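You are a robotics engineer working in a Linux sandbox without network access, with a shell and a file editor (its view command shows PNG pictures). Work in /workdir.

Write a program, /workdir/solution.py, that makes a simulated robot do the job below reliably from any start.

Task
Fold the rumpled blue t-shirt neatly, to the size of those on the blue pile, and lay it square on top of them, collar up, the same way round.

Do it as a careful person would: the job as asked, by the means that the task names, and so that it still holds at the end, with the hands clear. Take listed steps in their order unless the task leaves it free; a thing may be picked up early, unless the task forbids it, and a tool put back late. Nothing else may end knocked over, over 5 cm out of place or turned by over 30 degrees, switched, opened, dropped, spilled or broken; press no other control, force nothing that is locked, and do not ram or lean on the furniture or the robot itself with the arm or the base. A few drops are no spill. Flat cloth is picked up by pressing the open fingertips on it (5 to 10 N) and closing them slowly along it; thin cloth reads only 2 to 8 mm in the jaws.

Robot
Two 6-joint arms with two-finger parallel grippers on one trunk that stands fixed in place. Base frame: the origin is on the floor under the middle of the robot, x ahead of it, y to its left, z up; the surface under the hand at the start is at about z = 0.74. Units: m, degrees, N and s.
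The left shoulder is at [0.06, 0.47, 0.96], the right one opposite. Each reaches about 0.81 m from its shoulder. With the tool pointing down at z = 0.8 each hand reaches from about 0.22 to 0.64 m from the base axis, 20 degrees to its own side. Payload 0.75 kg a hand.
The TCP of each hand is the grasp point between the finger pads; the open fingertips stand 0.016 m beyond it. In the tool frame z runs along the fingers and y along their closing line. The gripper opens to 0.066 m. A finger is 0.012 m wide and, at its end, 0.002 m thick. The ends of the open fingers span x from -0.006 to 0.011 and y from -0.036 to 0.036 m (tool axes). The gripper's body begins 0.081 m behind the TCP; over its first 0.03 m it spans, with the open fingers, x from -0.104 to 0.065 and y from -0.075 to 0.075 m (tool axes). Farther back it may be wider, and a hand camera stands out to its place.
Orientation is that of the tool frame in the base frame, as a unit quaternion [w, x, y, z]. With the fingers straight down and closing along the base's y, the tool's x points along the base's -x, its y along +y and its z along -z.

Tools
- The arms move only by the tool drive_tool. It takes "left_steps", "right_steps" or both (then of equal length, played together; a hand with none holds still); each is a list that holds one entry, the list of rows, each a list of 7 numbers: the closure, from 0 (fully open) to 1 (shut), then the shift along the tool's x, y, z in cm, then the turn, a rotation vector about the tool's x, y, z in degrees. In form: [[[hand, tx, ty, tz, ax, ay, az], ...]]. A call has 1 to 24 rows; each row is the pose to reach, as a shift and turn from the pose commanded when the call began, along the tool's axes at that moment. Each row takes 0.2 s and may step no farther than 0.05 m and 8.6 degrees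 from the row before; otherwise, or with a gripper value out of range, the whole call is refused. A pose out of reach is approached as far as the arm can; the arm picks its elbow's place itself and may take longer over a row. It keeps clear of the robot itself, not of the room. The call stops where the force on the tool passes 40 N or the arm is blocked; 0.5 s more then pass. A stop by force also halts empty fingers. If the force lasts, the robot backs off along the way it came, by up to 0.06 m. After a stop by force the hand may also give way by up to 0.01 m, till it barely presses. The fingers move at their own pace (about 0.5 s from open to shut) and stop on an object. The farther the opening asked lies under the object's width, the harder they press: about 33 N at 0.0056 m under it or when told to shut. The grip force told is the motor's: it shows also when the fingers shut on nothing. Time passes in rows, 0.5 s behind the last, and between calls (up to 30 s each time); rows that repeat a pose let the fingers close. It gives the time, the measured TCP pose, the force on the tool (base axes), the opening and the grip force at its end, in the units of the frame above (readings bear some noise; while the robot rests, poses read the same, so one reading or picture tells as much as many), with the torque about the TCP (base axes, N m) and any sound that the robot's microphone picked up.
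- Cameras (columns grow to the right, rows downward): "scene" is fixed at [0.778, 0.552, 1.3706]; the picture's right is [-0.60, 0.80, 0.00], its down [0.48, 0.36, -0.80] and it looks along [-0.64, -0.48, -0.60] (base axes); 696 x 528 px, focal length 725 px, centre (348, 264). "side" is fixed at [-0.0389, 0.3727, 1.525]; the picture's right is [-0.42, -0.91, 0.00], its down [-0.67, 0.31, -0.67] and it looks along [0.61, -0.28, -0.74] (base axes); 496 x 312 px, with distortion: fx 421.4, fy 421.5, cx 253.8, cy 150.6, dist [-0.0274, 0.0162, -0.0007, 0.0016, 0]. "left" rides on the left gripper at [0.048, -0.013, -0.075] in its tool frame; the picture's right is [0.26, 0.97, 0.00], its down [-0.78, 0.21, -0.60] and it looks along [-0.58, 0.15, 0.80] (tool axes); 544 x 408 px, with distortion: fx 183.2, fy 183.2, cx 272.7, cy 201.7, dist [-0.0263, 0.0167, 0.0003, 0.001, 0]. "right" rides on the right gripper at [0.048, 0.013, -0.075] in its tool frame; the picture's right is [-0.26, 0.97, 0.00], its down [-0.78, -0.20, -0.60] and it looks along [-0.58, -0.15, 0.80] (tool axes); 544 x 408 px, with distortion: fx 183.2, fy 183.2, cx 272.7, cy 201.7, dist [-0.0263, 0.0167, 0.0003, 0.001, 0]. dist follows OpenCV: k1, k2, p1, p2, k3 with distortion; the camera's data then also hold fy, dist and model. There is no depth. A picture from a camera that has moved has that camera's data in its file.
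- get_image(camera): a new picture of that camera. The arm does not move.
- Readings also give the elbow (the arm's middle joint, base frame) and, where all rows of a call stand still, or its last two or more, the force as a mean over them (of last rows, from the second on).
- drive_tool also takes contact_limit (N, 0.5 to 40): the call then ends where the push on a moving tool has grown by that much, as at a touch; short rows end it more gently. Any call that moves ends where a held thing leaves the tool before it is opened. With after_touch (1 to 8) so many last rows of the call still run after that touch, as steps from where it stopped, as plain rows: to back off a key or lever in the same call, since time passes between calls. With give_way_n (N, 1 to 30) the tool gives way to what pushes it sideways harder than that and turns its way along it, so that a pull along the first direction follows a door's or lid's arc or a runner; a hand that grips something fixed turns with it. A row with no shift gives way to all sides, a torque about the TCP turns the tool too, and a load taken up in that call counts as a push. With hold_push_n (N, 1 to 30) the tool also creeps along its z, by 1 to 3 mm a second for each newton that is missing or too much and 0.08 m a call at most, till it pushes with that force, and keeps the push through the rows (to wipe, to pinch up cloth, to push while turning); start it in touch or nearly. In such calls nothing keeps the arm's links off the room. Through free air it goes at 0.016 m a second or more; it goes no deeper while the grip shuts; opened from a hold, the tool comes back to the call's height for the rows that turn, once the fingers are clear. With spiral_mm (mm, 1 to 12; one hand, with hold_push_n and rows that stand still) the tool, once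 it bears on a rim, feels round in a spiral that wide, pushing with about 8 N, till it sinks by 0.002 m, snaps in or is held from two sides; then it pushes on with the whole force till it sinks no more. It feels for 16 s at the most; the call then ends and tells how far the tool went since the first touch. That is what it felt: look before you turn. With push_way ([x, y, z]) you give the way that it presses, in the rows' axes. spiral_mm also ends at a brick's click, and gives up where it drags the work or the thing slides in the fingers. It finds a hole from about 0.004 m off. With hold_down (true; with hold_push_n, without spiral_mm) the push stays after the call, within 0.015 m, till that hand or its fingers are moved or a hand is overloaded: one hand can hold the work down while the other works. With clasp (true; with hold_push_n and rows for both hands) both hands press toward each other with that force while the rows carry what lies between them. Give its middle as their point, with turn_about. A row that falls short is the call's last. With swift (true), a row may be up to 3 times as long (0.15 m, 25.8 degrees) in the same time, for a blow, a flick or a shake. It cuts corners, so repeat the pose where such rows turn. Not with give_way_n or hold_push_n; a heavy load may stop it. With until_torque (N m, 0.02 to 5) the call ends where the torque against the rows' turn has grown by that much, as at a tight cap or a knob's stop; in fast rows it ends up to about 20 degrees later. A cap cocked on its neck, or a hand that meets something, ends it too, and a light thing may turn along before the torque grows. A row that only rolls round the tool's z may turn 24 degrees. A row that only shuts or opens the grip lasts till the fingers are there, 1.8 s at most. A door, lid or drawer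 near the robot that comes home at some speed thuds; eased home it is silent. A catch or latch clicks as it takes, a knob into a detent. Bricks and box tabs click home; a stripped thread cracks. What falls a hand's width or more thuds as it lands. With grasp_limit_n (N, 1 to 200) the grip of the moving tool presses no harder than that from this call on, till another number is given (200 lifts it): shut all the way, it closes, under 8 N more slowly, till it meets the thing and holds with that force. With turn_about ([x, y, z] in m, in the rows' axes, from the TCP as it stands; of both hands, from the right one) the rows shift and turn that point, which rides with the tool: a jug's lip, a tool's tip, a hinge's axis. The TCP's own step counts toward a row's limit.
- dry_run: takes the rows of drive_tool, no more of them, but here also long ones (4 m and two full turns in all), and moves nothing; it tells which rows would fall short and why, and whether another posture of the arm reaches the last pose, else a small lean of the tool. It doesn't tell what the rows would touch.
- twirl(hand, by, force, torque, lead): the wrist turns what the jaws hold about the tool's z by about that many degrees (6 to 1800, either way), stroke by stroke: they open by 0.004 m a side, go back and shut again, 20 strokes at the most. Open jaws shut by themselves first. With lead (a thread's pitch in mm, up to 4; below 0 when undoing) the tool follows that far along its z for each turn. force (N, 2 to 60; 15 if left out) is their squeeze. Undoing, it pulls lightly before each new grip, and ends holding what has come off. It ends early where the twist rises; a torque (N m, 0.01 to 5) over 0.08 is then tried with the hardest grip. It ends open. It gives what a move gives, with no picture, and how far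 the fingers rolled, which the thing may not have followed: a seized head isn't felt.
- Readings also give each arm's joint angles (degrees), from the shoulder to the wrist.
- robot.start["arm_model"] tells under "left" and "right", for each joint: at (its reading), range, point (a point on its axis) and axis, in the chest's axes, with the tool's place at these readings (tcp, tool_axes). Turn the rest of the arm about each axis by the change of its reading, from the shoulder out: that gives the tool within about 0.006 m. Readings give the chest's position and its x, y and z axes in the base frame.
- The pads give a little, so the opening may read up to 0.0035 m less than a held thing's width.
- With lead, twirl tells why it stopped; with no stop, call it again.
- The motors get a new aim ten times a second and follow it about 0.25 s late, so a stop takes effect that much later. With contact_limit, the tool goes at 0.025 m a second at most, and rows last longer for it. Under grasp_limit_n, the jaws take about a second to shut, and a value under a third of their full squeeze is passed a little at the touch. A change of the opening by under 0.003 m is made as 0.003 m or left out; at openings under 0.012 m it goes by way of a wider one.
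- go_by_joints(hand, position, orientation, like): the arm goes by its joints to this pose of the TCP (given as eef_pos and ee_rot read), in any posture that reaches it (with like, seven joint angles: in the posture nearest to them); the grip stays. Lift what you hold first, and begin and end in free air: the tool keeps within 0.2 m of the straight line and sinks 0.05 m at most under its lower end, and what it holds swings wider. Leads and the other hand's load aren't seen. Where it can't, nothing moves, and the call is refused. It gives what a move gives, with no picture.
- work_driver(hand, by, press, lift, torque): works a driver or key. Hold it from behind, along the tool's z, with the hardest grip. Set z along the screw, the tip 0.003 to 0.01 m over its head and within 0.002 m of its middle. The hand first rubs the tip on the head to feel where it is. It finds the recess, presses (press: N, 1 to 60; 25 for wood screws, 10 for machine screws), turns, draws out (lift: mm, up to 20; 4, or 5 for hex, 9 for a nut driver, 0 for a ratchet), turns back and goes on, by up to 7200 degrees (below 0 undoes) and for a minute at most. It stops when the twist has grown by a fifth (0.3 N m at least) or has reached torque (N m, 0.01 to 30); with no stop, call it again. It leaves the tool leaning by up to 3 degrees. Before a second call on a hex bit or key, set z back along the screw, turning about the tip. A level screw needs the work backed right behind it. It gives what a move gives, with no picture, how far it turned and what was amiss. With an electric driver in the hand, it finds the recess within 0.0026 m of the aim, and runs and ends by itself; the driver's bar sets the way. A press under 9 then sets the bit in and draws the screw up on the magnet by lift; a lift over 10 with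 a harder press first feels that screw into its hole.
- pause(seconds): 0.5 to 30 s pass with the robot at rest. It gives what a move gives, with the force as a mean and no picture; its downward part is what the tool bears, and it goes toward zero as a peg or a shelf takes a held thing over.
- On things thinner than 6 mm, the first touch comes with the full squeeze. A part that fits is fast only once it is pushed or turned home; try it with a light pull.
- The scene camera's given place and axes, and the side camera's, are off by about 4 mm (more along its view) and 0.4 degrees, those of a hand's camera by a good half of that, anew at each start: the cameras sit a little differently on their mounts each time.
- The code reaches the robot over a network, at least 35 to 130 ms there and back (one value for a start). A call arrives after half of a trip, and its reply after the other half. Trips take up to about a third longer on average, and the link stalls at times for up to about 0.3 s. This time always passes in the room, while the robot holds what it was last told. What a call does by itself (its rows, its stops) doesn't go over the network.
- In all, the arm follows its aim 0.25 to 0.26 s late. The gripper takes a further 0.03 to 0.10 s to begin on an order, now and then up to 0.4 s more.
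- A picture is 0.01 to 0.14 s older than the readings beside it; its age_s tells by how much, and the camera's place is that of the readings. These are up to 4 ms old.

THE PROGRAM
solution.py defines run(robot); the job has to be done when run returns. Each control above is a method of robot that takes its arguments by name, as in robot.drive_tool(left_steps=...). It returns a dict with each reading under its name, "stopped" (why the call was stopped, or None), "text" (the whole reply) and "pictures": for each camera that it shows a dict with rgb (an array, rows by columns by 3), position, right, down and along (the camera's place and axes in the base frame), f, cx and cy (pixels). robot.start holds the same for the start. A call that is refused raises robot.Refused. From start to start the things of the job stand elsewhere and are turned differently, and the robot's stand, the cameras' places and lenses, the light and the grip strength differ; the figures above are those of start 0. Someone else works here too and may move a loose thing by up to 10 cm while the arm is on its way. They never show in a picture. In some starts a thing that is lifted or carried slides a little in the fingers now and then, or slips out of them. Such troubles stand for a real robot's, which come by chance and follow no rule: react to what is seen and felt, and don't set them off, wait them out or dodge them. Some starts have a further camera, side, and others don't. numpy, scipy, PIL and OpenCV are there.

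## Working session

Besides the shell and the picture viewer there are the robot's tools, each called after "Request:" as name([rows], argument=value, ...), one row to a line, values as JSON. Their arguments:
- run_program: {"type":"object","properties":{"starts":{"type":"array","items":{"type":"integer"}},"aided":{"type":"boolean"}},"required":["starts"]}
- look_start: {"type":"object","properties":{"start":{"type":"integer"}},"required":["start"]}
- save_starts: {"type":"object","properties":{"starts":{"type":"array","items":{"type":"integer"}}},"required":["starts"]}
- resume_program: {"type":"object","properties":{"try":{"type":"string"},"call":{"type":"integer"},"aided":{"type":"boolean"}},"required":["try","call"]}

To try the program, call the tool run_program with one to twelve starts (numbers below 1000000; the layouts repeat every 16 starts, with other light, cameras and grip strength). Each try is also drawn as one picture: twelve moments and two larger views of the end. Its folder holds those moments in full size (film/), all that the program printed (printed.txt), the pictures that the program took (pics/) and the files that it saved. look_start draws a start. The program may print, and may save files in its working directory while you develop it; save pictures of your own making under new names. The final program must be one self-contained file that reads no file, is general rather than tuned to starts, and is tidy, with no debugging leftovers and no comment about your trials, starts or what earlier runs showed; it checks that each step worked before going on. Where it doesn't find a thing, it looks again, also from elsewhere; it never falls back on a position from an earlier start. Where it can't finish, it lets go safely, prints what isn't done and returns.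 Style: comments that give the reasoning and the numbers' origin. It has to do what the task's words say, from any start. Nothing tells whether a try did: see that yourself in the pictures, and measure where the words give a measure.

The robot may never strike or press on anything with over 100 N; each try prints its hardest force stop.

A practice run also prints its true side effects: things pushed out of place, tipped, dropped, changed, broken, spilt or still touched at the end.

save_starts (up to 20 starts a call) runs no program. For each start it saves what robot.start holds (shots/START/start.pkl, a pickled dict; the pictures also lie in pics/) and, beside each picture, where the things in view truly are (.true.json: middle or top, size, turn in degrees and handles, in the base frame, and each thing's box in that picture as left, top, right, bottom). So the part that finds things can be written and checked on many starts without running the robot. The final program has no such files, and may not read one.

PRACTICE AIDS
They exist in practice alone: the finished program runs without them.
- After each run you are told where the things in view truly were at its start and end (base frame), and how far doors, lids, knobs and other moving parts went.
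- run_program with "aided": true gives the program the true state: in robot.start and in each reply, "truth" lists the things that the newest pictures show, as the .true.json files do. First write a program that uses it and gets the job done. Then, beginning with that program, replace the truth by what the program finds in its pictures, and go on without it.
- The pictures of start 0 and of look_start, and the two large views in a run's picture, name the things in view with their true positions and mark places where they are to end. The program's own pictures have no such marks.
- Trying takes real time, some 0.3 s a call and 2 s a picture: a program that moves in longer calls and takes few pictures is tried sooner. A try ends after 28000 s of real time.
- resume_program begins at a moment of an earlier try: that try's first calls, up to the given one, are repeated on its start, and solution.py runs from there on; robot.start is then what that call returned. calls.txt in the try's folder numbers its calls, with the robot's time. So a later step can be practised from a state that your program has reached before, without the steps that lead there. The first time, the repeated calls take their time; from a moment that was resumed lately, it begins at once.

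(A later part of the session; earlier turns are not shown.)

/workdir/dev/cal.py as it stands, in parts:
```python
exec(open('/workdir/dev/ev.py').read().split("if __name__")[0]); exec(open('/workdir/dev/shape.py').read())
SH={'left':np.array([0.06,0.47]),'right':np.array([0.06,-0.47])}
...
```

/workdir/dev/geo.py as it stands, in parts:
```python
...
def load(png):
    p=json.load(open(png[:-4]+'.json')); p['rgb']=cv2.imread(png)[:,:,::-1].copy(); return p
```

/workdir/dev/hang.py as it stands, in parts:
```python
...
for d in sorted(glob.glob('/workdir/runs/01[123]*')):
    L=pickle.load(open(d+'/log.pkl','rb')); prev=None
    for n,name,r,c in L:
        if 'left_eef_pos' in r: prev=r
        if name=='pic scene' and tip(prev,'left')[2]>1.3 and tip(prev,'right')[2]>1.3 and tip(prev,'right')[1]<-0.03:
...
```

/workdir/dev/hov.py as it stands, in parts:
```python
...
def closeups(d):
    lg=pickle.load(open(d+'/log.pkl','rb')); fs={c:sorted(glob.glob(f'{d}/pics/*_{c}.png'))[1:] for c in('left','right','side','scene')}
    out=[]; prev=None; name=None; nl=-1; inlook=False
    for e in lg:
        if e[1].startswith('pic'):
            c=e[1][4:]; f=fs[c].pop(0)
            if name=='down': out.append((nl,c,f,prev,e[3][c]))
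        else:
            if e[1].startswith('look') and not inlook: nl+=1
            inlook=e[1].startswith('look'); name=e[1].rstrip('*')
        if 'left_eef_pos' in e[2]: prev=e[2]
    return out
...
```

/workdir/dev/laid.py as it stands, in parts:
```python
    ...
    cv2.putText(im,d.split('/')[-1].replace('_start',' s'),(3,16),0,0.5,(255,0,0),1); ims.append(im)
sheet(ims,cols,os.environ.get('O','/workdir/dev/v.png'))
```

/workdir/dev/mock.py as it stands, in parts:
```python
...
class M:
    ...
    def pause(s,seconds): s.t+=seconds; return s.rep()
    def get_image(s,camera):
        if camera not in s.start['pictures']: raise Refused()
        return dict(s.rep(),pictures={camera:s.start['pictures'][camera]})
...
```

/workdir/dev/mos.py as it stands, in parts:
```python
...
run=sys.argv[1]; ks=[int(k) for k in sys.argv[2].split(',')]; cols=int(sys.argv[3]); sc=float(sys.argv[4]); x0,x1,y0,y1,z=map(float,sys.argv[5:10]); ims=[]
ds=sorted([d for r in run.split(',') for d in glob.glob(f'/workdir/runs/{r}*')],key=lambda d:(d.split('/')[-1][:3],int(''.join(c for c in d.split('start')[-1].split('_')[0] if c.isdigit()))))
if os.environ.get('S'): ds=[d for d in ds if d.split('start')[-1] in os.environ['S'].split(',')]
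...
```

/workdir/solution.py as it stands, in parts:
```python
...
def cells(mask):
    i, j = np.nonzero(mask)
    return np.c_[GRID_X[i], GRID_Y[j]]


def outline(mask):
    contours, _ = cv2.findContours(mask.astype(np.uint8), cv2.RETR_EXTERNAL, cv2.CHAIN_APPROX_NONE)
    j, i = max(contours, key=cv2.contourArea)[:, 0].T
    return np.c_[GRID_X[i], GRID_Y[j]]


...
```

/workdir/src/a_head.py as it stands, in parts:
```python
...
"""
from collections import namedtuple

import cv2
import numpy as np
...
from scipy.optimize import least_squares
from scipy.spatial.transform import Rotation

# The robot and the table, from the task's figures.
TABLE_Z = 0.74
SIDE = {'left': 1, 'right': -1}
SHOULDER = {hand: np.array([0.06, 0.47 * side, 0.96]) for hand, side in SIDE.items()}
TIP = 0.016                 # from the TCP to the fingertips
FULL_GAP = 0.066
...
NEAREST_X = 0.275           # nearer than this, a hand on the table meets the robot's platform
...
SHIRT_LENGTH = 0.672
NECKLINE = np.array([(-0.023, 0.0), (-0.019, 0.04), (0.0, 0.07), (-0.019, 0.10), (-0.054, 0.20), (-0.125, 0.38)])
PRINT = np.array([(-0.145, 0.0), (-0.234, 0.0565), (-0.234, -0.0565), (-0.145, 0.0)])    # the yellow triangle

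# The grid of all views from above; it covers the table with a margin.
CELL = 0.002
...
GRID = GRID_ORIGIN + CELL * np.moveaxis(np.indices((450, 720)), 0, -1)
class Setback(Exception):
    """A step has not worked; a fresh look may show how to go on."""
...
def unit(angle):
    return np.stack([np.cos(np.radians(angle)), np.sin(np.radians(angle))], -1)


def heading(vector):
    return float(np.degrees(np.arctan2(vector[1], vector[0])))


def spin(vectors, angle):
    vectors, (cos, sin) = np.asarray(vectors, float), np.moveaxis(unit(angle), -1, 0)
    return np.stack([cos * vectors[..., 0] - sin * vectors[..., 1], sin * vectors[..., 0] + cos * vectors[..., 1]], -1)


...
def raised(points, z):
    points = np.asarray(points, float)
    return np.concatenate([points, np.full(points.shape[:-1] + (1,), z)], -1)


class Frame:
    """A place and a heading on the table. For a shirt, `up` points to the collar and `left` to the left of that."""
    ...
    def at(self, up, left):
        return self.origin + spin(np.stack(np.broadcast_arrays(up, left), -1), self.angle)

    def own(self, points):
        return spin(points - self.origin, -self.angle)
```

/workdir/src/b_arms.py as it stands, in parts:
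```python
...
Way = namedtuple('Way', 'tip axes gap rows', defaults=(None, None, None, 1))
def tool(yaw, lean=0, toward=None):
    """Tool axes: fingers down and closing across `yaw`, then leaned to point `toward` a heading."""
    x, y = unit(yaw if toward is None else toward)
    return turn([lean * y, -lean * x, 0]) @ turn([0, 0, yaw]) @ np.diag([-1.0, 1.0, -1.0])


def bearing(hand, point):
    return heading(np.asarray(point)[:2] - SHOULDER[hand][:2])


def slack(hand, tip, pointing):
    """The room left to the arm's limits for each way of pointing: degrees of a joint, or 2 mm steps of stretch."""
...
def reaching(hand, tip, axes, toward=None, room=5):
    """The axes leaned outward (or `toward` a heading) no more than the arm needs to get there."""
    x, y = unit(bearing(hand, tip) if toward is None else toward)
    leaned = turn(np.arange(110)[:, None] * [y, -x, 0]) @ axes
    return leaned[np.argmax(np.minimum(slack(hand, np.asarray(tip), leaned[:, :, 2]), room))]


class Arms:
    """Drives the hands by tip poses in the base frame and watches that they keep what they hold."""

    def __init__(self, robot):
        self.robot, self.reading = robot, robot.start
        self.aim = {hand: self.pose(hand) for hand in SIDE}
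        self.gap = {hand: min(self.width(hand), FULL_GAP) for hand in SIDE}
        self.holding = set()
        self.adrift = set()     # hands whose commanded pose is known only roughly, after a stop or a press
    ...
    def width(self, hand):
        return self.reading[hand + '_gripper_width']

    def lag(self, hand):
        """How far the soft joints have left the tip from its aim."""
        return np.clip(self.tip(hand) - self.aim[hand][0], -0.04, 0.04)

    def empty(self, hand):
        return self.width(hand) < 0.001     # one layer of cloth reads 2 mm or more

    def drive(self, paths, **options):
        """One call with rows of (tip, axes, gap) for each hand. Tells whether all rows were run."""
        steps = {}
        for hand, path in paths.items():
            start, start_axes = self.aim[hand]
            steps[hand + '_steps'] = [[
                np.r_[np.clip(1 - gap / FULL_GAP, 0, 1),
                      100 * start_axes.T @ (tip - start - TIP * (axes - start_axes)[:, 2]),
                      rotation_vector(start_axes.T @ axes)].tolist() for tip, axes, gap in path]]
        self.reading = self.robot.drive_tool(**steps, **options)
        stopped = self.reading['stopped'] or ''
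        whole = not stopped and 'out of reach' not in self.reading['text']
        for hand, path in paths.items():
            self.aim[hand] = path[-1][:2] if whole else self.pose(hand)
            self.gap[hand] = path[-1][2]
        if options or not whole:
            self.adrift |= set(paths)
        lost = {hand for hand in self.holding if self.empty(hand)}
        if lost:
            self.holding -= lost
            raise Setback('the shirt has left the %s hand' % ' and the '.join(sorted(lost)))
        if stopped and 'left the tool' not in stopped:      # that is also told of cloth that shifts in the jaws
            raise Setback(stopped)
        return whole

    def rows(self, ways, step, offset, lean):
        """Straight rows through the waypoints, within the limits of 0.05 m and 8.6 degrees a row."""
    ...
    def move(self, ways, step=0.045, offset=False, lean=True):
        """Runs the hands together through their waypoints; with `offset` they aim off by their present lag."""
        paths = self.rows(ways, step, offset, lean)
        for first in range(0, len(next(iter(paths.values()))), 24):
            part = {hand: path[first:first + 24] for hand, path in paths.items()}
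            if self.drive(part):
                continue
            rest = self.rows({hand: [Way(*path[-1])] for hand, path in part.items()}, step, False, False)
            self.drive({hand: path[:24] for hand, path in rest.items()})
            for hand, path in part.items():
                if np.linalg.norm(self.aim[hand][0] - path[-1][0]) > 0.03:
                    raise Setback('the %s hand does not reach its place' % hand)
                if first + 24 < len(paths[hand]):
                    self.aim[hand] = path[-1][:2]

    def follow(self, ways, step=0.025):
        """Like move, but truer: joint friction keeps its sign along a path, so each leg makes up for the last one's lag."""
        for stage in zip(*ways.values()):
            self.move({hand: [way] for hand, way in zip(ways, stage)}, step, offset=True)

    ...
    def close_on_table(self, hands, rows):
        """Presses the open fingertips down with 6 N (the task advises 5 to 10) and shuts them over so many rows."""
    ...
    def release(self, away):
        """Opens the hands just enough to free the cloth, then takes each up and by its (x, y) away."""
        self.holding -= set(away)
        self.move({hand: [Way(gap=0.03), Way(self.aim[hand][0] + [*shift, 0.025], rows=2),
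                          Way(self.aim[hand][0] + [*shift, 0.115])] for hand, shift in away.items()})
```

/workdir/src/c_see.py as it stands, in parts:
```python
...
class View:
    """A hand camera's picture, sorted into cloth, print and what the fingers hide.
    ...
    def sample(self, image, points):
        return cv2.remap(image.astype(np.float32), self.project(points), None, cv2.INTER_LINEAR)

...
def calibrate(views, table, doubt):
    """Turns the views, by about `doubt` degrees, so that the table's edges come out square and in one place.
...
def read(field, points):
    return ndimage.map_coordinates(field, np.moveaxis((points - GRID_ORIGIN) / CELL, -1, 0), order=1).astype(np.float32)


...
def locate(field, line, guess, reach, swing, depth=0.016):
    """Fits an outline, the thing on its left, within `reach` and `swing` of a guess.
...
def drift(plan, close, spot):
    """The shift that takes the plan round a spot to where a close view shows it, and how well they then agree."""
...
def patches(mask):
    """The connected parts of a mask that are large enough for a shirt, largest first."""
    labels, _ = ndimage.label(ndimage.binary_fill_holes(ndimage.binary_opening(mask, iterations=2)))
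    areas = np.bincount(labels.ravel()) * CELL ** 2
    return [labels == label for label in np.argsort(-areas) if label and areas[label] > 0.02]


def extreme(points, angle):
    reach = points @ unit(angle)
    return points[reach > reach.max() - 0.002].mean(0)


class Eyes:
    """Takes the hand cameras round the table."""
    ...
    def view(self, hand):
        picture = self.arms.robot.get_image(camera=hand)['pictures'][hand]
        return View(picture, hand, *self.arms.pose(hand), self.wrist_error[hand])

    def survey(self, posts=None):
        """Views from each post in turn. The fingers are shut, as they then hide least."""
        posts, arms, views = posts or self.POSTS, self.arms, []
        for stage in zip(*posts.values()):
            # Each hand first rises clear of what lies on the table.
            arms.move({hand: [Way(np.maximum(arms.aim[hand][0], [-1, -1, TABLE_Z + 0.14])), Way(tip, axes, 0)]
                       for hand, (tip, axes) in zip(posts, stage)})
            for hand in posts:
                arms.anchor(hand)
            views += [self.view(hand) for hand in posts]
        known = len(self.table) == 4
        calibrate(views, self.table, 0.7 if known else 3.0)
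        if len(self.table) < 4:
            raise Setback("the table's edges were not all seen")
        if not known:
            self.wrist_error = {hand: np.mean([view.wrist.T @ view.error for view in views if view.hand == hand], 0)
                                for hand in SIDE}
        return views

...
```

```bash
cd /workdir; cat > src/d_pile.py <<'EOF'

# ---------------------------------------------------------------------------------------------- the pile

def neckline(right, left):
    """The outline of collar and shoulders between two distances from the shirt's middle."""
    up, across = np.r_[NECKLINE[:0:-1] * [1, -1], NECKLINE].T
    steps = np.unique(np.clip(across, right, left))
    return np.c_[np.interp(steps, across, up), steps]


def slid(centre, angle, spot, way, length):
    """Where a push at `spot` along `way` (in the pile's own axes) leaves the pile once its middle has gone `length`.

    A slowly pushed slab turns by the push's moment over the square of its radius of gyration, here 0.121 m.
    """
    turned = np.degrees(length * (spot[..., 0] * way[..., 1] - spot[..., 1] * way[..., 0]) / 0.121 ** 2)
    return centre + spin(way, angle + turned / 2) * (length * np.sinc(turned / 360))[..., None], angle + turned


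class Pile:
    """Keeps track of the pile, and slides it with the right hand's shut fingertips."""

    def __init__(self, arms, eyes):
        self.arms, self.eyes = arms, eyes
        self.frame = None       # its middle, and the way to its collar
        self.home = None        # set while it is pushed out of its place
        self.rim_z = 0.768      # seen from aside, its outline lies between its bottom and its top
        top = neckline(-PILE_HALF[1], PILE_HALF[1]) + [PILE_HALF[0], 0]
        self.outline = np.r_[top, PILE_HALF * [[-1, 1], [-1, -1]], top[:1]]

    def find(self, views):
        plan = self.eyes.plan([view for view in views if view.hand == 'right'], self.rim_z)
        frame, score = locate(plan.cloth, self.outline, self.frame, 0.12, 20) if self.frame else (None, 0)
        if score < 0.6:     # search round each print; on the pile it lies 0.03 m below the middle
            labels, count = ndimage.label(ndimage.binary_dilation(plan.print > 0, iterations=6))
            for label in range(1, count + 1):
                spot = GRID[labels == label].mean(0)
                for angle in (0, 90, 180, -90) if np.sum(labels == label) * CELL ** 2 > 0.005 else ():
                    found, fit = locate(plan.cloth, self.outline, Frame(spot + 0.03 * unit(angle), angle), 0.04, 45)
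                    if fit > score and found.own(spot)[0] < 0:
                        frame, score = found, fit
        say('pile', frame and frame.origin, frame and frame.angle, 'score', score)  #D
        if score < 0.6:
            raise Setback('the pile is not to be seen')
        self.frame = frame

    def covers(self, points):
        return (np.abs(self.frame.own(points)) < PILE_HALF + 0.014).all(-1)

    def is_at(self, goal, slack=1):
        return (np.linalg.norm(self.frame.origin - goal.origin) < 0.022 * slack
                and abs(self.frame.angle - goal.angle) < 8 * slack)

    def best_push(self, goal, left_limit):
        """The first of the three pushes that come nearest to the goal, by a beam search; None if no push helps."""
        half = PILE_HALF + 0.006    # where it is touched
        faces = [((up, -side * half[1]), (0, side)) for side in (1, -1) for up in np.linspace(-0.13, 0.10, 9)]
        faces += [((-end * half[0], left), (end, 0)) for end in (1, -1) for left in np.linspace(-0.09, 0.09, 7)]
        pushes = [(*faces[0], 0)] + [(*face, length) for face in faces for length in np.arange(0.02, 0.15, 0.01)]
        spot, way, length = (np.array(part, float) for part in zip(*pushes))
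        corners = self.outline[[0, -4, -3, -2]]
        centres, angles = self.frame.origin[None], np.array([self.frame.angle])
        costs, firsts = np.zeros(1), None
        for _ in range(3):
            total = costs[:, None] + 0.05 * length + 0.007 * (length > 0)
            for share in (0, 0.5, 1):
                centre, angle = slid(centres[:, None], angles[:, None], spot, way, share * length)
                # The fingers stay within reach and off the shirt; the pile stays on the table and off the robot.
                tip = centre + spin(spot - 0.02 * way, angle)
                excess = [np.linalg.norm(tip - SHOULDER['right'][:2], axis=-1) - 0.655, NEAREST_X + 0.01 - tip[..., 0],
                          tip[..., 1] + 0.03 - left_limit]
                if share:
                    rim = centre[..., None, :] + spin(corners, angle[..., None])
                    excess += [rim[..., 1].max(-1) - max(left_limit, -0.085), NEAREST_X - 0.05 - rim[..., 0].min(-1),
                               self.eyes.table[1, -1] - 0.05 - rim[..., 1].min(-1)]
                total = total + np.maximum(excess, 0).sum(0) * (length > 0)
            miss = np.hypot(np.linalg.norm(centre - goal.origin, axis=-1), 0.12 * np.radians(angle - goal.angle))
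            i, j = np.unravel_index(np.argsort(total + miss, axis=None)[:400], total.shape)
            centres, angles, costs = centre[i, j], angle[i, j], total[i, j]
            firsts = j if firsts is None else np.where(firsts[i], firsts[i], j)
        return (spot[firsts[0]], way[firsts[0]], length[firsts[0]]) if firsts[0] else None

    def push(self, spot, way, length):
        arms, start = self.arms, self.frame
        halfway = Frame(*slid(start.origin, start.angle, spot, way, length / 2))
        flip = 180 * round((bearing('right', halfway.at(*spot)) - halfway.angle - heading(way)) / 180)

        def pose(share, back, z):
            frame = Frame(*slid(start.origin, start.angle, spot, way, share * length))
            tip, toward = raised(frame.at(*spot - back * way), z), frame.angle + heading(way)
            # Leaning, the fingers touch the lowest shirt only; near the platform the hand has no room for that.
            lean = 15 * (np.clip((tip[0] - NEAREST_X) / 0.06, 0, 1) if unit(toward)[0] > 0.3 else 1)
            return Way(tip, tool(toward + flip, lean, toward), 0)

        arms.move({'right': [arms.clear('right'), pose(0, 0.035, TABLE_Z + 0.14)]})
        arms.move({'right': [pose(0, 0.035, TABLE_Z + 0.025)]}, 0.02)
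        z = TABLE_Z + 0.01 - np.clip(arms.lag('right')[2], -0.01, 0.015)
        arms.move({'right': [pose(0, 0.035, z)] + [pose(share, 0.008, z) for share in np.linspace(0, 1, 7)]}, 0.015)
        self.frame = Frame(*slid(start.origin, start.angle, spot, way, length))
        arms.move({'right': [pose(1, 0.035, TABLE_Z + 0.02), pose(1, 0.04, TABLE_Z + 0.14)]}, 0.03)

    def slide_to(self, goal, left_limit):
        """Pushes and looks in turn, keeping to the right of y = left_limit."""
        for _ in range(7):
            push = None if self.is_at(goal) else self.best_push(goal, left_limit)
            say('push', push, 'goal', goal.origin, goal.angle, 'limit', left_limit)  #D
            if not push:
                break
            self.home = self.home or self.frame
            self.push(*push)
            self.find(self.eyes.survey({'right': Eyes.POSTS['right']}))
        if not self.is_at(goal, slack=2):
            raise Setback('the pile has not slid to its place')

    def go_home(self):
        if self.home:
            self.slide_to(self.home, np.inf)
            self.home = None

EOF
cat > src/e_job.py <<'EOF'

# --------------------------------------------------------------------------------------------- the shirt

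def rumpled_marks(cells):
    """The heading across the rumpled shirt, its far hem corner, and a spot on the sleeve at its other end."""
    along = np.linalg.eigh(np.cov(cells.T))[1][:, 1]
    frame = Frame([0, 0], heading(along * np.sign(along[1])) - 90)
    far, left = frame.own(cells).T
    # Its far side is nearly straight, and gives the heading better than its bulk does.
    steps = np.arange(left.min() + 0.05, left.max() - 0.05, 0.005)
    slope = theilslopes([far[np.abs(left - step) < 0.003].max() for step in steps], steps)[0]
    yaw = frame.angle - np.degrees(np.arctan(slope)) - 2.2
    shoulder, cuff = extreme(cells, yaw - 123), extreme(cells, yaw - 43)
    return yaw, extreme(cells, yaw + 32), shoulder + 0.25 * (cuff - shoulder)


class Pack:
    """The shirt where it lies folded in half, front up."""

    def __init__(self, plan, mask):
        self.frame, self.collar_shows = None, False
        printed = GRID[mask & (plan.print > 0)]
        if len(printed) * CELL ** 2 < 0.002:        # the triangle has 0.005 square metres
            return
        middle = PRINT[:3].mean(0)
        frame, score = locate(plan.print, PRINT, Frame(printed.mean(0) - middle, 0), 0.12, 20, depth=0.008)
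        collar, fit = locate(plan.cloth, neckline(-0.14, 0.14), frame, 0.02, 6, depth=0.01)
        say('print', frame.origin, frame.angle, score, 'collar', collar.origin, collar.angle, fit)  #D
        if fit > 0.8:       # collar and print together give the heading far better than either
            self.collar_shows = True
            frame = Frame(collar.origin, heading(collar.origin - frame.at(*middle)))
        if score > 0.5:
            self.frame, self.cells = frame, frame.own(GRID[mask])
            say('pack', frame.origin, frame.angle, [round(self.length(u), 3) for u in (0.21, 0.137, 0, -0.137, -0.21)])  #D

    def length(self, left):
        """From the collar to the fold, so far to the left of the middle."""
        return -self.cells[np.abs(self.cells[:, 1] - left) < 0.008, 0].min(initial=0)

    def found(self):
        return self.frame is not None and all(0.28 < self.length(left) < 0.46 for left in (-FOOT_GRIP, 0, FOOT_GRIP))

    def ready(self):
        """Square within 3 degrees, and as long as the pile."""
        return (self.collar_shows and abs(self.length(FOOT_GRIP) - self.length(-FOOT_GRIP)) < 0.022
                and -0.015 < self.length(0) - 2 * PILE_HALF[0] < 0.02)


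class Job:
    def __init__(self, robot):
        self.arms = Arms(robot)
        self.eyes = Eyes(self.arms)
        self.pile = Pile(self.arms, self.eyes)
        self.foot_hangs = 0
        self.laid = False

    @property
    def edge(self):
        return self.eyes.table[0, -1]

    def pinch(self, plan, grips, rows=2, least=0.001):
        """Pinches the cloth with each hand: {hand: (spot, axes, gap)}. It must then read `least` in the jaws.

        From close above, the hand's camera shows where the cloth lies against the fingers, whatever the arm's error.
        """
        arms, spots = self.arms, {hand: grip[0] for hand, grip in grips.items()}

        def over(height):
            return {hand: [Way(raised(spots[hand], TABLE_Z + height), axes, gap)] for hand, (_, axes, gap) in grips.items()}

        for attempt in range(3):
            arms.move(over(0.09), lean=False)
            arms.move(over(0.035), 0.025, lean=False)
            for hand in grips if attempt == 0 else ():
                shift, agreement = drift(plan, self.eyes.plan([self.eyes.view(hand)], CLOTH_Z), spots[hand])
                say('pinch', hand, spots[hand], 'shift', shift, 'agree', agreement)  #D
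                if agreement < 0.5:
                    raise Setback('the shirt does not lie where it was seen')
                spots[hand] = spots[hand] + shift
            for height in (0.02, 0.005):
                arms.move(over(height), 0.02, offset=True, lean=False)
            dbg_pic(*grips)  #D
            arms.close_on_table(grips, rows)
            arms.holding |= {hand for hand in grips if not arms.empty(hand) and (arms.width(hand) >= least or attempt == 2)}
            grips = {hand: grip for hand, grip in grips.items() if hand not in arms.holding}
            if not grips:
                return
            arms.release({hand: [0, 0] for hand in grips})
        raise Setback('the fingers do not get hold of the cloth')

    def spread_out(self, plan, mask):
        """Lifts the shirt by its far side and draws it out over the table. The right hand keeps the sleeve."""
        arms = self.arms
        yaw, corner, sleeve = rumpled_marks(GRID[mask])
        say('marks', yaw, corner, sleeve, np.linalg.norm(corner - sleeve))  #D
        corner = corner - spin([0.002, 0.006], yaw)
        self.pinch(plan, {'left': (corner, pinching('left', corner, yaw), 0.05),
                          'right': (sleeve, pinching('right', sleeve, yaw - 10), 0.05)})
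        arms.move({hand: [Way(arms.tip(hand) + [0, 0, 0.1])] for hand in SIDE})
        # It hangs just in front of the table, as there is no height to clear it; 0.555 m apart, the grips are taut.
        front, ahead = self.edge - 0.03, tool(0)
        arms.move({'left': [Way([0.38, 0.53, 1.05], ahead), Way([0.33, 0.53, 1.34], ahead), Way([front, 0.555, 1.34], ahead)],
                   'right': [Way([0.38, 0, 1.07], ahead), Way([0.33, 0, 1.37], ahead), Way([front, 0, 1.37], ahead)]})
        # The right hand runs out of reach at x = 0.68, so it stays up and draws the collar to 0.31 m from the edge.
        height, hem = 0.917 + (self.edge - 0.125) / 0.79, min(self.edge + 0.54, 0.775)
        paths = {'left': [[front, 0.555, 1.09], [self.edge + 0.18, 0.555, 0.93], [hem - 0.07, 0.555, 0.85]],
                 'right': [[front, 0, 1.12], [self.edge + 0.2, 0, height - 0.02], [0.667, 0, height]]}
        arms.move({hand: [Way(tip, ahead) for tip in path] for hand, path in paths.items()})
        arms.move({'left': [Way([hem, 0.555, TABLE_Z + 0.035], ahead)], 'right': [Way([0.677, 0, 0.95], ahead)]}, 0.03)
        arms.release({'left': [-0.01, 0.02]})

    def take_near_shoulder(self):
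        """Pinches the free shoulder with the left hand. Gives that grip's distance from the shirt's middle."""
        plan = self.eyes.plan(self.eyes.survey({'left': [([0.40, 0.33, 1.13], tool(-15)), ([0.36, 0.16, 1.08], tool(-30, 5))]}),
                              CLOTH_Z)
        dbg_pic('scene')  #D
        plan.cloth[self.pile.covers(GRID)] = 0
        frame, score = locate(plan.cloth, neckline(-0.26, 0.07), Frame([self.edge + 0.31, -0.03], -90), 0.15, 45)
        say('neckline', frame.origin, frame.angle, score)  #D
        if score < 0.6:
            raise Setback('the collar has not come to lie open')
        for out in np.arange(0.235, 0.15, -0.005):
            spot = frame.at(np.interp(out, *NECKLINE.T[::-1]) - 0.01, -out)
            if spot[0] > max(NEAREST_X, self.edge + 0.018):
                break
        self.pinch(plan, {'left': (spot, pinching('left', spot, frame.angle + 105), 0.045)})
        return out

    def fold_in_half(self, out):
        """Hangs the shirt by its shoulders, lays its lower half down toward the robot and its upper half on that."""
        arms = self.arms
        upper = 0.275                   # from the grips to the fold: the pile's length less the shoulders' slope
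        upper += (VARIANT % 2) * 0.01  #D
        fold = max(NEAREST_X + 0.015, self.edge + 0.035)
        hem = fold + 0.565 - upper      # the grips hang 0.60 m over the hem, which is dragged by 0.035 m
        # The right hand holds its sleeve 0.29 m from the middle, where the shirt is shorter. It goes as far left as it can.
        longer = {'left': 0.02 + 0.4 * (0.235 - out), 'right': -0.03}
        y = {'right': SHOULDER['right'][1] + np.sqrt(0.68 ** 2 - (hem - 0.07) ** 2)}
        y['left'] = y['right'] + 0.29 + out
        say('half: fold', fold, 'hem', hem, 'upper', upper, 'y', y, 'out', out)  #D

        def path(*points):
            """Waypoints from (x, height over the table), each hand's farther from the table along the cloth."""
            return {hand: [Way([x + longer[hand] * max(x - fold, 0) * slant / np.hypot(max(x - fold, 0) * slant, z), y[hand],
                                TABLE_Z + z + longer[hand] * z / np.hypot(max(x - fold, 0) * slant, z)], tool(-90))
                           for x, z, slant in points] for hand in SIDE}

        arms.move({'left': [Way(arms.tip('left') + [0, 0, 0.08])]})
        top = path((0.50, 0.64, 0))
        arms.move({'left': [Way([0.28, 0.13, 1.10], tool(-30)), Way([0.36, y['left'] - 0.08, 1.33], tool(-65))] + top['left'],
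                   'right': [Way([0.60, -0.03, 1.15], tool(-30)), Way([0.54, y['right'], 1.31], tool(-65))] + top['right']})
        arms.move(path((hem - 0.01, 0.64, 0)), 0.015)
        dbg_pic('scene')  #D
        arms.move(path((hem - 0.045, 0.57, 0)), 0.03)
        arms.follow(path((hem - 0.16, 0.46, 0), (fold - 0.035, upper + 0.02, 0)), 0.03)
        dbg_pic('scene')  #D
        arms.follow(path((fold - 0.035, upper - 0.005, 0), (fold + 0.1, upper - 0.08, 1), (fold + upper - 0.06, 0.09, 1),
                         (fold + upper, 0.025, 1)), 0.03)
        arms.release({hand: [0.02, 0] for hand in SIDE})

    def hang_by_foot(self, plan, pack):
        """Hangs the pack by its fold and lays it down, collar first. The new fold runs through the two grips."""
        arms = self.arms
        inside = {hand: 0.008 + np.clip(pack.length(side * FOOT_GRIP) - 2 * PILE_HALF[0], 0, 0.05) for hand, side in SIDE.items()}
        spots = {hand: pack.frame.at(inside[hand] - pack.length(side * FOOT_GRIP), side * FOOT_GRIP) for hand, side in SIDE.items()}
        say('foot', inside, spots)  #D
        self.pinch(plan, {hand: (spots[hand], pinching(hand, spots[hand], pack.frame.angle - 90 * side), 0.045)
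                          for hand, side in SIDE.items()})
        self.foot_hangs += 1
        middle, half = (arms.tip('left') + arms.tip('right')) / 2, np.linalg.norm(arms.tip('left') - arms.tip('right')) / 2 + 0.003
        foot = max(NEAREST_X, self.edge + 0.012)
        end = foot + 0.02 + np.mean(list(inside.values()))
        # The pack lands as far to the left as lets the right hand reach its next grip, 0.69 m from its shoulder.
        axis = SHOULDER['right'][1] + np.sqrt(0.69 ** 2 - (foot + 0.21) ** 2) + PILE_HALF[1]

        def path(*points):
            return {hand: [Way([x, y + side * half, TABLE_Z + z], tool(-90 * side)) for x, y, z in points] for hand, side in SIDE.items()}

        arms.move({hand: [Way(arms.tip(hand) + [0, 0, 0.06])] for hand in SIDE}, 0.035)
        arms.move(path((middle[0] + 0.12, middle[1], 0.27), (end + 0.28, axis, 0.44), (end + 0.345, axis, 0.43)), 0.035)
        dbg_pic('scene')  #D
        arms.move(path((end + 0.345, axis, 0.37)), 0.02)
        arms.follow(path((end + 0.29, axis, 0.325), (end + 0.15, axis, 0.185), (end + 0.015, axis, 0.05), (end, axis, 0.02)))
        arms.release({hand: [0, 0] for hand in SIDE})

    def lay_on_pile(self, plan, pack):
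        """Hangs the pack by the line of its right-hand fold and lays it on the pile: left side first, then back over that."""
        arms, pile, half = self.arms, self.pile.frame, PILE_HALF[1]
        length, angle = pack.length(-half), pack.frame.angle
        # The right hand takes both layers, 0.04 m inside the hidden hem; the fold takes up 0.012 m of the length.
        spot = pack.frame.at(SHIRT_LENGTH - 0.052 - 2 * length, -half)
        self.pinch(plan, {'right': (spot, pinching('right', spot, angle + 28), FULL_GAP)}, rows=8, least=0.005)
        self.pinch(plan, {'left': (pack.frame.at(0.008 - length, -half), tool(angle - 90, 12), 0.045)})
        middle, span = (arms.tip('left') + arms.tip('right')) / 2, np.linalg.norm(arms.tip('left') - arms.tip('right')) + 0.002
        up = {'left': 0.013 - length / 2, 'right': 0.013 - length / 2 + span}
        yaw = {'left': -90, 'right': 0}
        pleat = {'left': 0.005, 'right': 0.028}     # the cloth that each pinch has gathered
        say('span', span, 'length', length)  #D

        def aloft(*points):
            return {hand: [Way(raised(Frame([x, y], turned).at(-side * span / 2, 0), z - pleat[hand]), tool(turned + yaw[hand]))
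                           for x, y, z, turned in points] for hand, side in SIDE.items()}

        def above(*points):
            """Waypoints from (left of the pile's middle, height over its top, lean of the right hand)."""
            ways = {hand: [] for hand in SIDE}
            for (left, z, lean), hand in product(points, SIDE):
                cloth = np.array([max(half - left, 0) * (z < 0.3), -z])
                shift, drop = pleat[hand] * cloth / np.linalg.norm(cloth)
                ways[hand].append(Way(raised(pile.at(up[hand], left + shift), PILE_TOP + z + drop),
                                      tool(pile.angle + yaw[hand], lean * (hand == 'right'), pile.angle + 90)))
            return ways

        arms.move({hand: [Way(arms.tip(hand) + [0, 0, 0.05])] for hand in SIDE}, 0.03)
        arms.move(aloft((middle[0], middle[1] + 0.01, 1.03, angle), (middle[0], middle[1] + 0.03, 1.15, angle - 10),
                        (0.42, -0.03, 1.32, -30)), 0.03)
        arms.move(above((-0.10, 0.545, 0)), 0.02)
        arms.robot.pause(seconds=1.0)
        dbg_pic('scene', 'side')  #D
        arms.move(above((-0.09, 0.51, 0)), 0.025)
        arms.follow(above((0, 0.42, 0), (0.08, 0.34, 0), (0.154, 0.26, 0)))
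        dbg_pic('scene', 'side', 'left', 'right')  #D
        arms.follow(above((0.11, 0.19, 0), (0.02, 0.10, 10), (-0.07, 0.05, 20), (-0.128, 0.025, 30)))
        dbg_pic('side', 'left', 'right')  #D
        arms.release({hand: -0.02 * unit(pile.angle + 90) for hand in SIDE})
        say('laid on', pile.origin, pile.angle)  #D
        self.laid, self.pile.rim_z = True, PILE_TOP
        arms.move({'left': [Way([0.38, 0.05, 1.02], tool(-40, 10), 0), Way(*Eyes.POSTS['left'][0])]})

    def check_stack(self):
        """Looks straight down on the pile and tells what is amiss with the shirt on it."""
        pile = self.pile.frame
        views = self.eyes.survey({'right': [(raised(pile.origin - [0.07, 0], 1.17), tool(0))]})
        plan = self.eyes.plan(views, PILE_TOP + 0.016)
        frame, score = locate(plan.print, PRINT, Frame(pile.at(PILE_HALF[0], 0), pile.angle), 0.1, 20, depth=0.008)
        say('stack', pile.own(frame.at(*PRINT[:3].mean(0))), frame.angle - pile.angle, score)  #D

    def next_step(self):
        views = self.eyes.survey()
        self.pile.find(views)
        plan = self.eyes.plan(views, CLOTH_Z)
        masks = patches((plan.cloth > 0) & ~self.pile.covers(GRID))
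        if not masks:
            raise Setback('the shirt is not to be seen')
        pack = Pack(plan, masks[0])
        turned = Frame([0.364 + 0.4 * self.edge, -0.31], -68)
        if not pack.found():
            self.spreads = getattr(self, 'spreads', 0) + 1  #D
            if self.spreads > 1: raise SystemExit  #D
            self.pile.go_home()
            self.spread_out(plan, masks[0])
            self.fold_in_half(self.take_near_shoulder())
        elif not self.pile.is_at(turned, slack=2):
            self.pile.slide_to(turned, GRID[masks[0]][:, 1].min())
        elif not pack.ready() and self.foot_hangs < 2:
            self.hang_by_foot(plan, pack)
        else:
            self.lay_on_pile(plan, pack)

    def let_go(self):
        """Lays down what a hand still holds, drawing it out along the table, and opens both hands."""
        arms = self.arms
        held, arms.holding = arms.holding, set()
        high = [hand for hand in held if arms.tip(hand)[2] > TABLE_Z + 0.05]
        if high:
            arms.move({hand: [Way([0.45, 0.2 + 0.25 * SIDE[hand], arms.aim[hand][0][2]], tool(0)),
                              Way([0.45, 0.2 + 0.25 * SIDE[hand], TABLE_Z + 0.05], tool(0))] for hand in high})
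        arms.release({hand: [0, 0] for hand in SIDE if hand in held or arms.tip(hand)[2] < TABLE_Z + 0.1})


def run(robot):
    robot = Logged(robot)  #D
    job = Job(robot)
    Logged.job = job  #D
    for _ in range(8):
        try:
            job.next_step()
        except Setback as trouble:
            print('Setback:', trouble)
            say('SETBACK', trouble)  #D
            job.let_go()
        except SystemExit: break  #D
        if job.laid:
            job.check_stack()
            break
    job.pile.go_home()
    if job.laid:
        job.check_stack()
EOF
python - <<'EOF'
import re
p='/workdir/src/a_head.py'; t=open(p).read()
t=t.replace("from collections import namedtuple\n","from collections import namedtuple\nfrom itertools import product\n")
t=t.replace("from scipy.spatial.transform import Rotation\n","from scipy.spatial.transform import Rotation\nfrom scipy.stats import theilslopes\n")
t=t.replace("# The grid of all","""FOOT_GRIP = 0.21            # the fold is held so far to each side, 0.04 m inside the shirt's edges
CLOTH_Z = TABLE_Z + 0.005
PILE_HALF, PILE_TOP = np.array([0.177, 0.137]), 0.78      # half the pile's length and width

# The grid of all""").replace("yellow triangle\n\nFOOT","yellow triangle\nFOOT")
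open(p,'w').write(t)
p='/workdir/src/b_arms.py'; t=open(p).read()
t=t.replace('''class Arms:''','''def pinching(hand, spot, yaw):
    """Tool axes for a pinch: leaned only about the closing line, so that both fingertips meet the table."""
    toward = yaw if unit(bearing(hand, spot) - yaw)[0] > 0 else yaw + 180
    return reaching(hand, raised(spot, TABLE_Z - 0.015), tool(yaw), toward, room=3)


class Arms:''')
t=t.replace('''    def drive(self, paths''','''    def clear(self, hand):
        """A waypoint that takes the hand up, clear of what lies on the table."""
        return Way(np.maximum(self.aim[hand][0], [-1, -1, TABLE_Z + 0.14]))

    def drive(self, paths''')
t=t.replace('''        paths = self.rows(ways, step, offset, lean)
        for first in range(0, len(next(iter(paths.values()))), 24):''','''        paths = self.rows(ways, step, offset, lean)
        for first in range(0, max(map(len, paths.values()), default=0), 24):''')
open(p,'w').write(t)
p='/workdir/src/c_see.py'; t=open(p).read()
t=t.replace('''            # Each hand first rises clear of what lies on the table.
            arms.move({hand: [Way(np.maximum(arms.aim[hand][0], [-1, -1, TABLE_Z + 0.14])), Way(tip, axes, 0)]
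                       for hand, (tip, axes) in zip(posts, stage)})''','''            arms.move({hand: [arms.clear(hand), Way(tip, axes, 0)] for hand, (tip, axes) in zip(posts, stage)})''')
open(p,'w').write(t)
EOF
cat > src/z_debug.py <<'EOF'


import sys as _sys, time as _time, pickle as _pickle
np.set_printoptions(precision=3, suppress=True, linewidth=200, legacy='1.25')
VARIANT = 0


def say(*a):
    open('dbg.txt', 'a').write(' '.join(str(round(x, 3)) if isinstance(x, float) else str(x) for x in a) + '\n')


def dbg_pic(*cams):
    for c in cams:
        try:
            Logged.me.get_image(camera=c)
        except Logged.me.Refused:
            pass


class Logged:
    job = None

    def __init__(s, robot):
        global VARIANT
        s.r, s.start, s.Refused, s.log, s.t0, s.n = robot, robot.start, robot.Refused, [], _time.time(), 0
        Logged.me = s
        VARIANT = int(robot.start['pictures']['left']['rgb'].astype(int).sum()) // 7 % 12
        say('variant', VARIANT)

    def __getattr__(s, what):
        def call(**k):
            names, f, paths = [], _sys._getframe(1), None
            while f:
                names.append(f.f_code.co_name)
                if f.f_code.co_name == 'drive': paths = f.f_locals['paths']
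                f = f.f_back
            name = 'pic ' + k['camera'] if what == 'get_image' else 'look' if 'survey' in names else 'shut' if 'close_on_table' in names else \
                next((n for n in names if n in ('release', 'pinch', 'push', 'let_go', 'spread_out', 'fold_in_half', 'hang_by_foot', 'lay_on_pile')), names[2])
            try:
                rep = getattr(s.r, what)(**k)
            except s.Refused as e:
                if what != 'get_image': say('REFUSED', name, what, str(e)[:200])
                raise
            s.n += 1
            aims = {h: (paths[h][-1][:2] if paths and h in paths else Logged.job.arms.aim[h]) for h in SIDE}
            s.log.append((s.n, name, {a: v for a, v in rep.items() if a != 'pictures'}, aims))
            _pickle.dump(s.log, open('log.pkl', 'wb'))
            if what != 'get_image':
                o = f"[{s.n} {name} t={rep.get('t')} real={_time.time() - s.t0:.0f}] {what if what != 'drive_tool' else ''} {(rep.get('stopped') or '')[:70]}"
                for h in SIDE:
                    if paths and h not in paths: continue
                    R = Rotation.from_quat(np.roll(rep[h + '_ee_rot'], -1)).as_matrix(); p = np.array(rep[h + '_eef_pos']) + TIP * R[:, 2]
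                    o += f"\n    {h[0]} {p.round(3)} off {((p - aims[h][0]) * 1000).round(0)} F{np.round(rep[h + '_contact_force'])} w{rep[h + '_gripper_width']} " + ' '.join(v[:80] for a, v in rep.items() if a.startswith(h + ' hand'))
                    if paths:
                        w = min((float(slack(h, r[0], r[1][None, :, 2])[0]), i) for i, r in enumerate(paths[h]))
                        if w[0] < 1.5: o += f'\n   !! slack {name} {h} {paths[h][w[1]][0]} {w[0]:.1f}'
                say(o)
            return rep
        return call
EOF
cat > src/build.sh <<'EOF'
cd /workdir/src
if [ "$1" = final ]; then cat [a-y]_*.py | grep -v '#D$' > ../solution.py; else cat [a-z]_*.py > ../solution.py; fi
cat [a-z]_*.py > ../dev/cur.py
EOF
cp solution.py dev/old_solution.py; bash src/build.sh; python -c "exec(open('/workdir/solution.py').read())"; wc -l solution.py
```

```text
994 solution.py
```

```bash
cd /workdir; cat > dev/nv.py <<'EOF'
import sys,glob,pickle,os,json,time
exec(open('/workdir/dev/cur.py').read())
sys.path.insert(0,'/workdir/dev')
from geo import load
def say(*a): print('     ',' '.join(str(round(x, 3)) if isinstance(x, float) else str(x) for x in a))
def dirs(run):
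    ds=sorted([d for r in run.split(',') for d in glob.glob(f'/workdir/runs/{r}*')],key=lambda d:(d.split('/')[-1][:3],int(''.join(c for c in d.split('start')[-1].split('_')[0] if c.isdigit()))))
    if os.environ.get('S'): ds=[d for d in ds if d.split('start')[-1] in os.environ['S'].split(',')]
    return ds
def nm(d): return d.split('/')[-1].replace('_start',' s')
def events(d):
    """list of ('look',[(cam,file,reading)]) and ('pic',name of preceding call,(cam,file,reading))"""
    lg=pickle.load(open(d+'/log.pkl','rb')); fs={c:sorted(glob.glob(f'{d}/pics/*_{c}.png'))[1:] for c in('left','right','side','scene')}
    out=[]; prev=None; cur=None; last=None
    for e in lg:
        if e[1].startswith('pic'):
            c=e[1][4:]; f=fs[c].pop(0); it=(c,f,dict(prev,**e[2]),e[0])
            if cur is not None: cur.append(it)
            else: out.append((last,[it]))
        elif e[1].startswith('look'):
            if cur is None or (last=='look' and len([x for x in cur if x[0]==cur[0][0]])>=2 and 0): cur=[]; out.append(('look',cur))
        else: cur=None
        if 'left_eef_pos' in e[2]: prev=e[2]; last=e[1]
    return out
def pose_of(r,h):
    R=Rotation.from_quat(np.roll(r[h+'_ee_rot'],-1)).as_matrix(); return np.array(r[h+'_eef_pos'])+TIP*R[:,2],R
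class E(Eyes):
    def __init__(s): Eyes.__init__(s,None)
    def v(s,it): return View(load(it[1]),it[0],*pose_of(it[2],it[0]),s.wrist_error[it[0]])
    def group(s,g):
        views=[s.v(it) for it in g if it[0] in SIDE]; known=len(s.table)==4
        calibrate(views,s.table,0.7 if known else 3.0)
        if not known: s.wrist_error={h:np.mean([v.wrist.T@v.error for v in views if v.hand==h],0) for h in SIDE}
        return views
class Canvas:
    def __init__(s,views,z,frame,up,left,res,power=4):
        s.f,s.up,s.left,s.res=frame,up,left,res
        U,W=np.meshgrid(np.arange(up[1],up[0],-res),np.arange(left[1],left[0],-res),indexing='ij'); pts=raised(frame.at(U,W),z); tot=0; wt=1e-9
        for v in views:
            way=pts-v.pose()[0]; w=((v.sample(~v.hidden,pts)>0.99)*(way[...,2]**2/np.sum(way**2,-1))**power)[...,None]; tot=tot+w*v.sample(v.rgb,pts); wt=wt+w
        s.im=np.clip(tot/wt*1.05,0,255).astype(np.uint8).copy()
    def px(s,p):
        o=s.f.own(np.asarray(p,float)[...,:2]); return np.round(np.stack([(s.left[1]-o[...,1])/s.res,(s.up[1]-o[...,0])/s.res],-1)).astype(np.int32)
    def line(s,pts,c=(255,0,0)): cv2.polylines(s.im,[s.px(pts)],False,c,1)
    def dot(s,p,c=(255,0,0),r=2): cv2.circle(s.im,tuple(int(x) for x in s.px(p)),r,c,-1)
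    def text(s,t,row=0): cv2.putText(s.im,t,(3,14+15*row),0,0.45,(255,0,0),1)
def sheet(ims,cols):
    ims=list(ims); h=max(i.shape[0] for i in ims); w=max(i.shape[1] for i in ims)
    ims=[np.pad(i,((0,h-i.shape[0]),(0,w-i.shape[1]),(0,0))) for i in ims]
    while len(ims)%cols: ims.append(np.zeros_like(ims[0]))
    cv2.imwrite(os.environ.get('O','/workdir/dev/v.png'),np.vstack([np.hstack(ims[i:i+cols]) for i in range(0,len(ims),cols)])[:,:,::-1])
BASE=Frame([0,0],0)
EOF
cat > dev/t2.py <<'EOF'
exec(open('/workdir/dev/nv.py').read())
ims=[]
for d in dirs(sys.argv[1]):
    L=[g for k,g in events(d) if k=='look']; e=E(); t0=time.time(); V=e.group(L[0]); t1=time.time()
    print(nm(d),{k:round(float(v),3) for k,v in sorted(e.table.items())},e.wrist_error)
    p=Pile(None,e); p.find(V); t2=time.time()
    plan=e.plan(V,CLOTH_Z); m=patches((plan.cloth>0)&~p.covers(GRID))[0]; yaw,c,s=rumpled_marks(GRID[m]); print('      marks',round(yaw,1),c,s,np.linalg.norm(c-s).round(3),'times',round(t1-t0,1),round(t2-t1,1),round(time.time()-t2,1))
    cv=Canvas(V,0.75,BASE,(0.2,0.8),(-0.55,0.62),0.002); cv.line(p.frame.at(*p.outline.T)); cv.dot(c); cv.dot(s); cv.text(nm(d)); ims.append(cv.im)
sheet(ims,3)
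EOF
python dev/t2.py 012,013
```

```text
012 s0 {(0, -1): 0.243, (0, 1): 0.936, (1, -1): -0.5, (1, 1): 0.695} {'left': array([-1.17 ,  0.555,  1.375]), 'right': array([-1.586,  2.217, -2.688])}
      pile [ 0.462 -0.285] 1.5 score 0.8999394
      marks 0.0 [0.497 0.478] [ 0.361 -0.038] 0.533 times 0.2 0.8 0.1
012 s2 {(0, -1): 0.242, (0, 1): 0.946, (1, -1): -0.512, (1, 1): 0.694} {'left': array([ 0.899, -3.485, -0.07 ]), 'right': array([-0.453, -1.276, -3.291])}
      pile [ 0.463 -0.298] 1.5 score 0.86919093
      marks -0.3 [0.515 0.435] [ 0.38  -0.094] 0.546 times 0.3 0.7 0.1
012 s3 {(0, -1): 0.241, (0, 1): 0.943, (1, -1): -0.509, (1, 1): 0.693} {'left': array([-2.301, -0.653,  0.988]), 'right': array([-0.579, -3.161,  2.147])}
      pile [ 0.462 -0.297] 1.5 score 0.87468636
      marks 11.3 [0.535 0.462] [ 0.508 -0.083] 0.546 times 0.2 0.7 0.1
012 s4 {(0, -1): 0.239, (0, 1): 0.938, (1, -1): -0.552, (1, 1): 0.647} {'left': array([-0.299,  0.169,  0.989]), 'right': array([-1.224, -2.814,  2.348])}
      pile [ 0.458 -0.341] 1.0 score 0.8659721
      marks 15.6 [0.474 0.439] [ 0.487 -0.103] 0.542 times 0.2 0.7 0.1
012 s5 {(0, -1): 0.241, (0, 1): 0.937, (1, -1): -0.546, (1, 1): 0.647} {'left': array([-3.748,  0.323, -0.973]), 'right': array([-0.972, -2.252, -1.523])}
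      pile [ 0.46  -0.337] 1.0 score 0.8651909
      marks 11.3 [0.483 0.49 ] [ 0.456 -0.047] 0.538 times 0.3 0.7 0.1
012 s6 {(0, -1): 0.24, (0, 1): 0.936, (1, -1): -0.553, (1, 1): 0.647} {'left': array([-0.466, -0.214, -1.928]), 'right': array([-3.505,  1.019, -3.286])}
      pile [ 0.458 -0.338] 1.5 score 0.87795097
      marks 0.9 [0.493 0.423] [ 0.366 -0.098] 0.537 times 0.2 0.7 0.1
012 s7 {(0, -1): 0.244, (0, 1): 0.939, (1, -1): -0.499, (1, 1): 0.696} {'left': array([-0.519,  0.504, -3.158]), 'right': array([-3.068,  1.422,  1.406])}
      pile [ 0.463 -0.286] 1.5 score 0.8802835
      marks 5.0 [0.558 0.461] [ 0.473 -0.067] 0.535 times 0.2 0.7 0.1
012 s8 {(0, -1): 0.24, (0, 1): 0.938, (1, -1): -0.561, (1, 1): 0.639} {'left': array([-4.123,  1.609, -0.986]), 'right': array([ 2.971,  1.017, -2.07 ])}
      pile [ 0.459 -0.347] 1.5 score 0.8582015
      marks 4.7 [0.479 0.447] [ 0.389 -0.082] 0.536 times 0.2 0.7 0.1
012 s9 {(0, -1): 0.241, (0, 1): 0.938, (1, -1): -0.555, (1, 1): 0.641} {'left': array([ 1.096, -0.867,  0.198]), 'right': array([-1.479, -1.22 ,  4.694])}
      pile [ 0.46  -0.343] 1.0 score 0.89073795
      marks -3.2 [0.583 0.386] [ 0.419 -0.124] 0.536 times 0.3 0.7 0.1
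012 s11 {(0, -1): 0.244, (0, 1): 0.939, (1, -1): -0.558, (1, 1): 0.638} {'left': array([-4.946,  2.282,  0.571]), 'right': array([-3.839, -0.309,  0.491])}
      pile [ 0.462 -0.344] 1.0 score 0.8973031
      marks 2.7 [0.561 0.396] [ 0.454 -0.129] 0.535 times 0.2 0.7 0.1
012 s14 {(0, -1): 0.286, (0, 1): 0.982, (1, -1): -0.558, (1, 1): 0.637} {'left': array([ 3.031, -1.372,  3.471]), 'right': array([1.933, 0.068, 1.1  ])}
      pile [ 0.505 -0.343] 1.0 score 0.8897305
      marks -1.1 [0.592 0.42 ] [ 0.451 -0.098] 0.536 times 0.2 0.8 0.1
012 s15 {(0, -1): 0.242, (0, 1): 0.933, (1, -1): -0.507, (1, 1): 0.685} {'left': array([2.616, 2.731, 2.625]), 'right': array([-1.634,  0.743, -0.248])}
      pile [ 0.46  -0.292] 1.5 score 0.8962061
      marks 11.9 [0.5   0.493] [ 0.479 -0.037] 0.531 times 0.2 0.8 0.1
013 s97 {(0, -1): 0.291, (0, 1): 0.987, (1, -1): -0.565, (1, 1): 0.632} {'left': array([ 3.763,  1.814, -2.588]), 'right': array([ 0.188, -2.448, -1.549])}
      pile [ 0.509 -0.351] 1.5 score 0.8829788
      marks -7.6 [0.625 0.41 ] [ 0.424 -0.089] 0.537 times 0.3 0.8 0.1
013 s100 {(0, -1): 0.243, (0, 1): 0.936, (1, -1): -0.546, (1, 1): 0.648} {'left': array([-0.463,  0.381,  0.575]), 'right': array([-1.583, -2.94 ,  2.235])}
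      pile [ 0.46  -0.336] 1.0 score 0.8558866
      marks 15.7 [0.475 0.44 ] [ 0.49  -0.103] 0.543 times 0.2 0.8 0.1
013 s106 {(0, -1): 0.286, (0, 1): 0.982, (1, -1): -0.56, (1, 1): 0.637} {'left': array([ 0.433, -0.748,  0.695]), 'right': array([ 2.135,  1.108, -1.316])}
      pile [ 0.506 -0.342] 1.5 score 0.86617625
      marks 0.9 [0.588 0.411] [ 0.471 -0.11 ] 0.534 times 0.2 0.7 0.1
013 s108 {(0, -1): 0.285, (0, 1): 0.984, (1, -1): -0.572, (1, 1): 0.627} {'left': array([ 7.902,  2.623, -1.629]), 'right': array([ 3.381,  1.521, -1.659])}
      pile [ 0.505 -0.352] 1.5 score 0.77784544
      marks -8.4 [0.637 0.373] [ 0.429 -0.114] 0.53 times 0.3 0.8 0.1
013 s109 {(0, -1): 0.293, (0, 1): 0.996, (1, -1): -0.554, (1, 1): 0.649} {'left': array([-1.051, -1.102,  0.003]), 'right': array([-1.848, -1.524,  1.395])}
      pile [ 0.514 -0.342] 1.0 score 0.86917716
      marks 9.2 [0.541 0.435] [ 0.498 -0.105] 0.542 times 0.2 0.8 0.1
013 s112 {(0, -1): 0.241, (0, 1): 0.938, (1, -1): -0.504, (1, 1): 0.698} {'left': array([-0.974,  0.059,  1.419]), 'right': array([-1.491,  2.303, -2.664])}
      pile [ 0.46  -0.289] 1.5 score 0.8898203
      marks 0.0 [0.496 0.48 ] [ 0.362 -0.041] 0.537 times 0.2 0.7 0.1
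```

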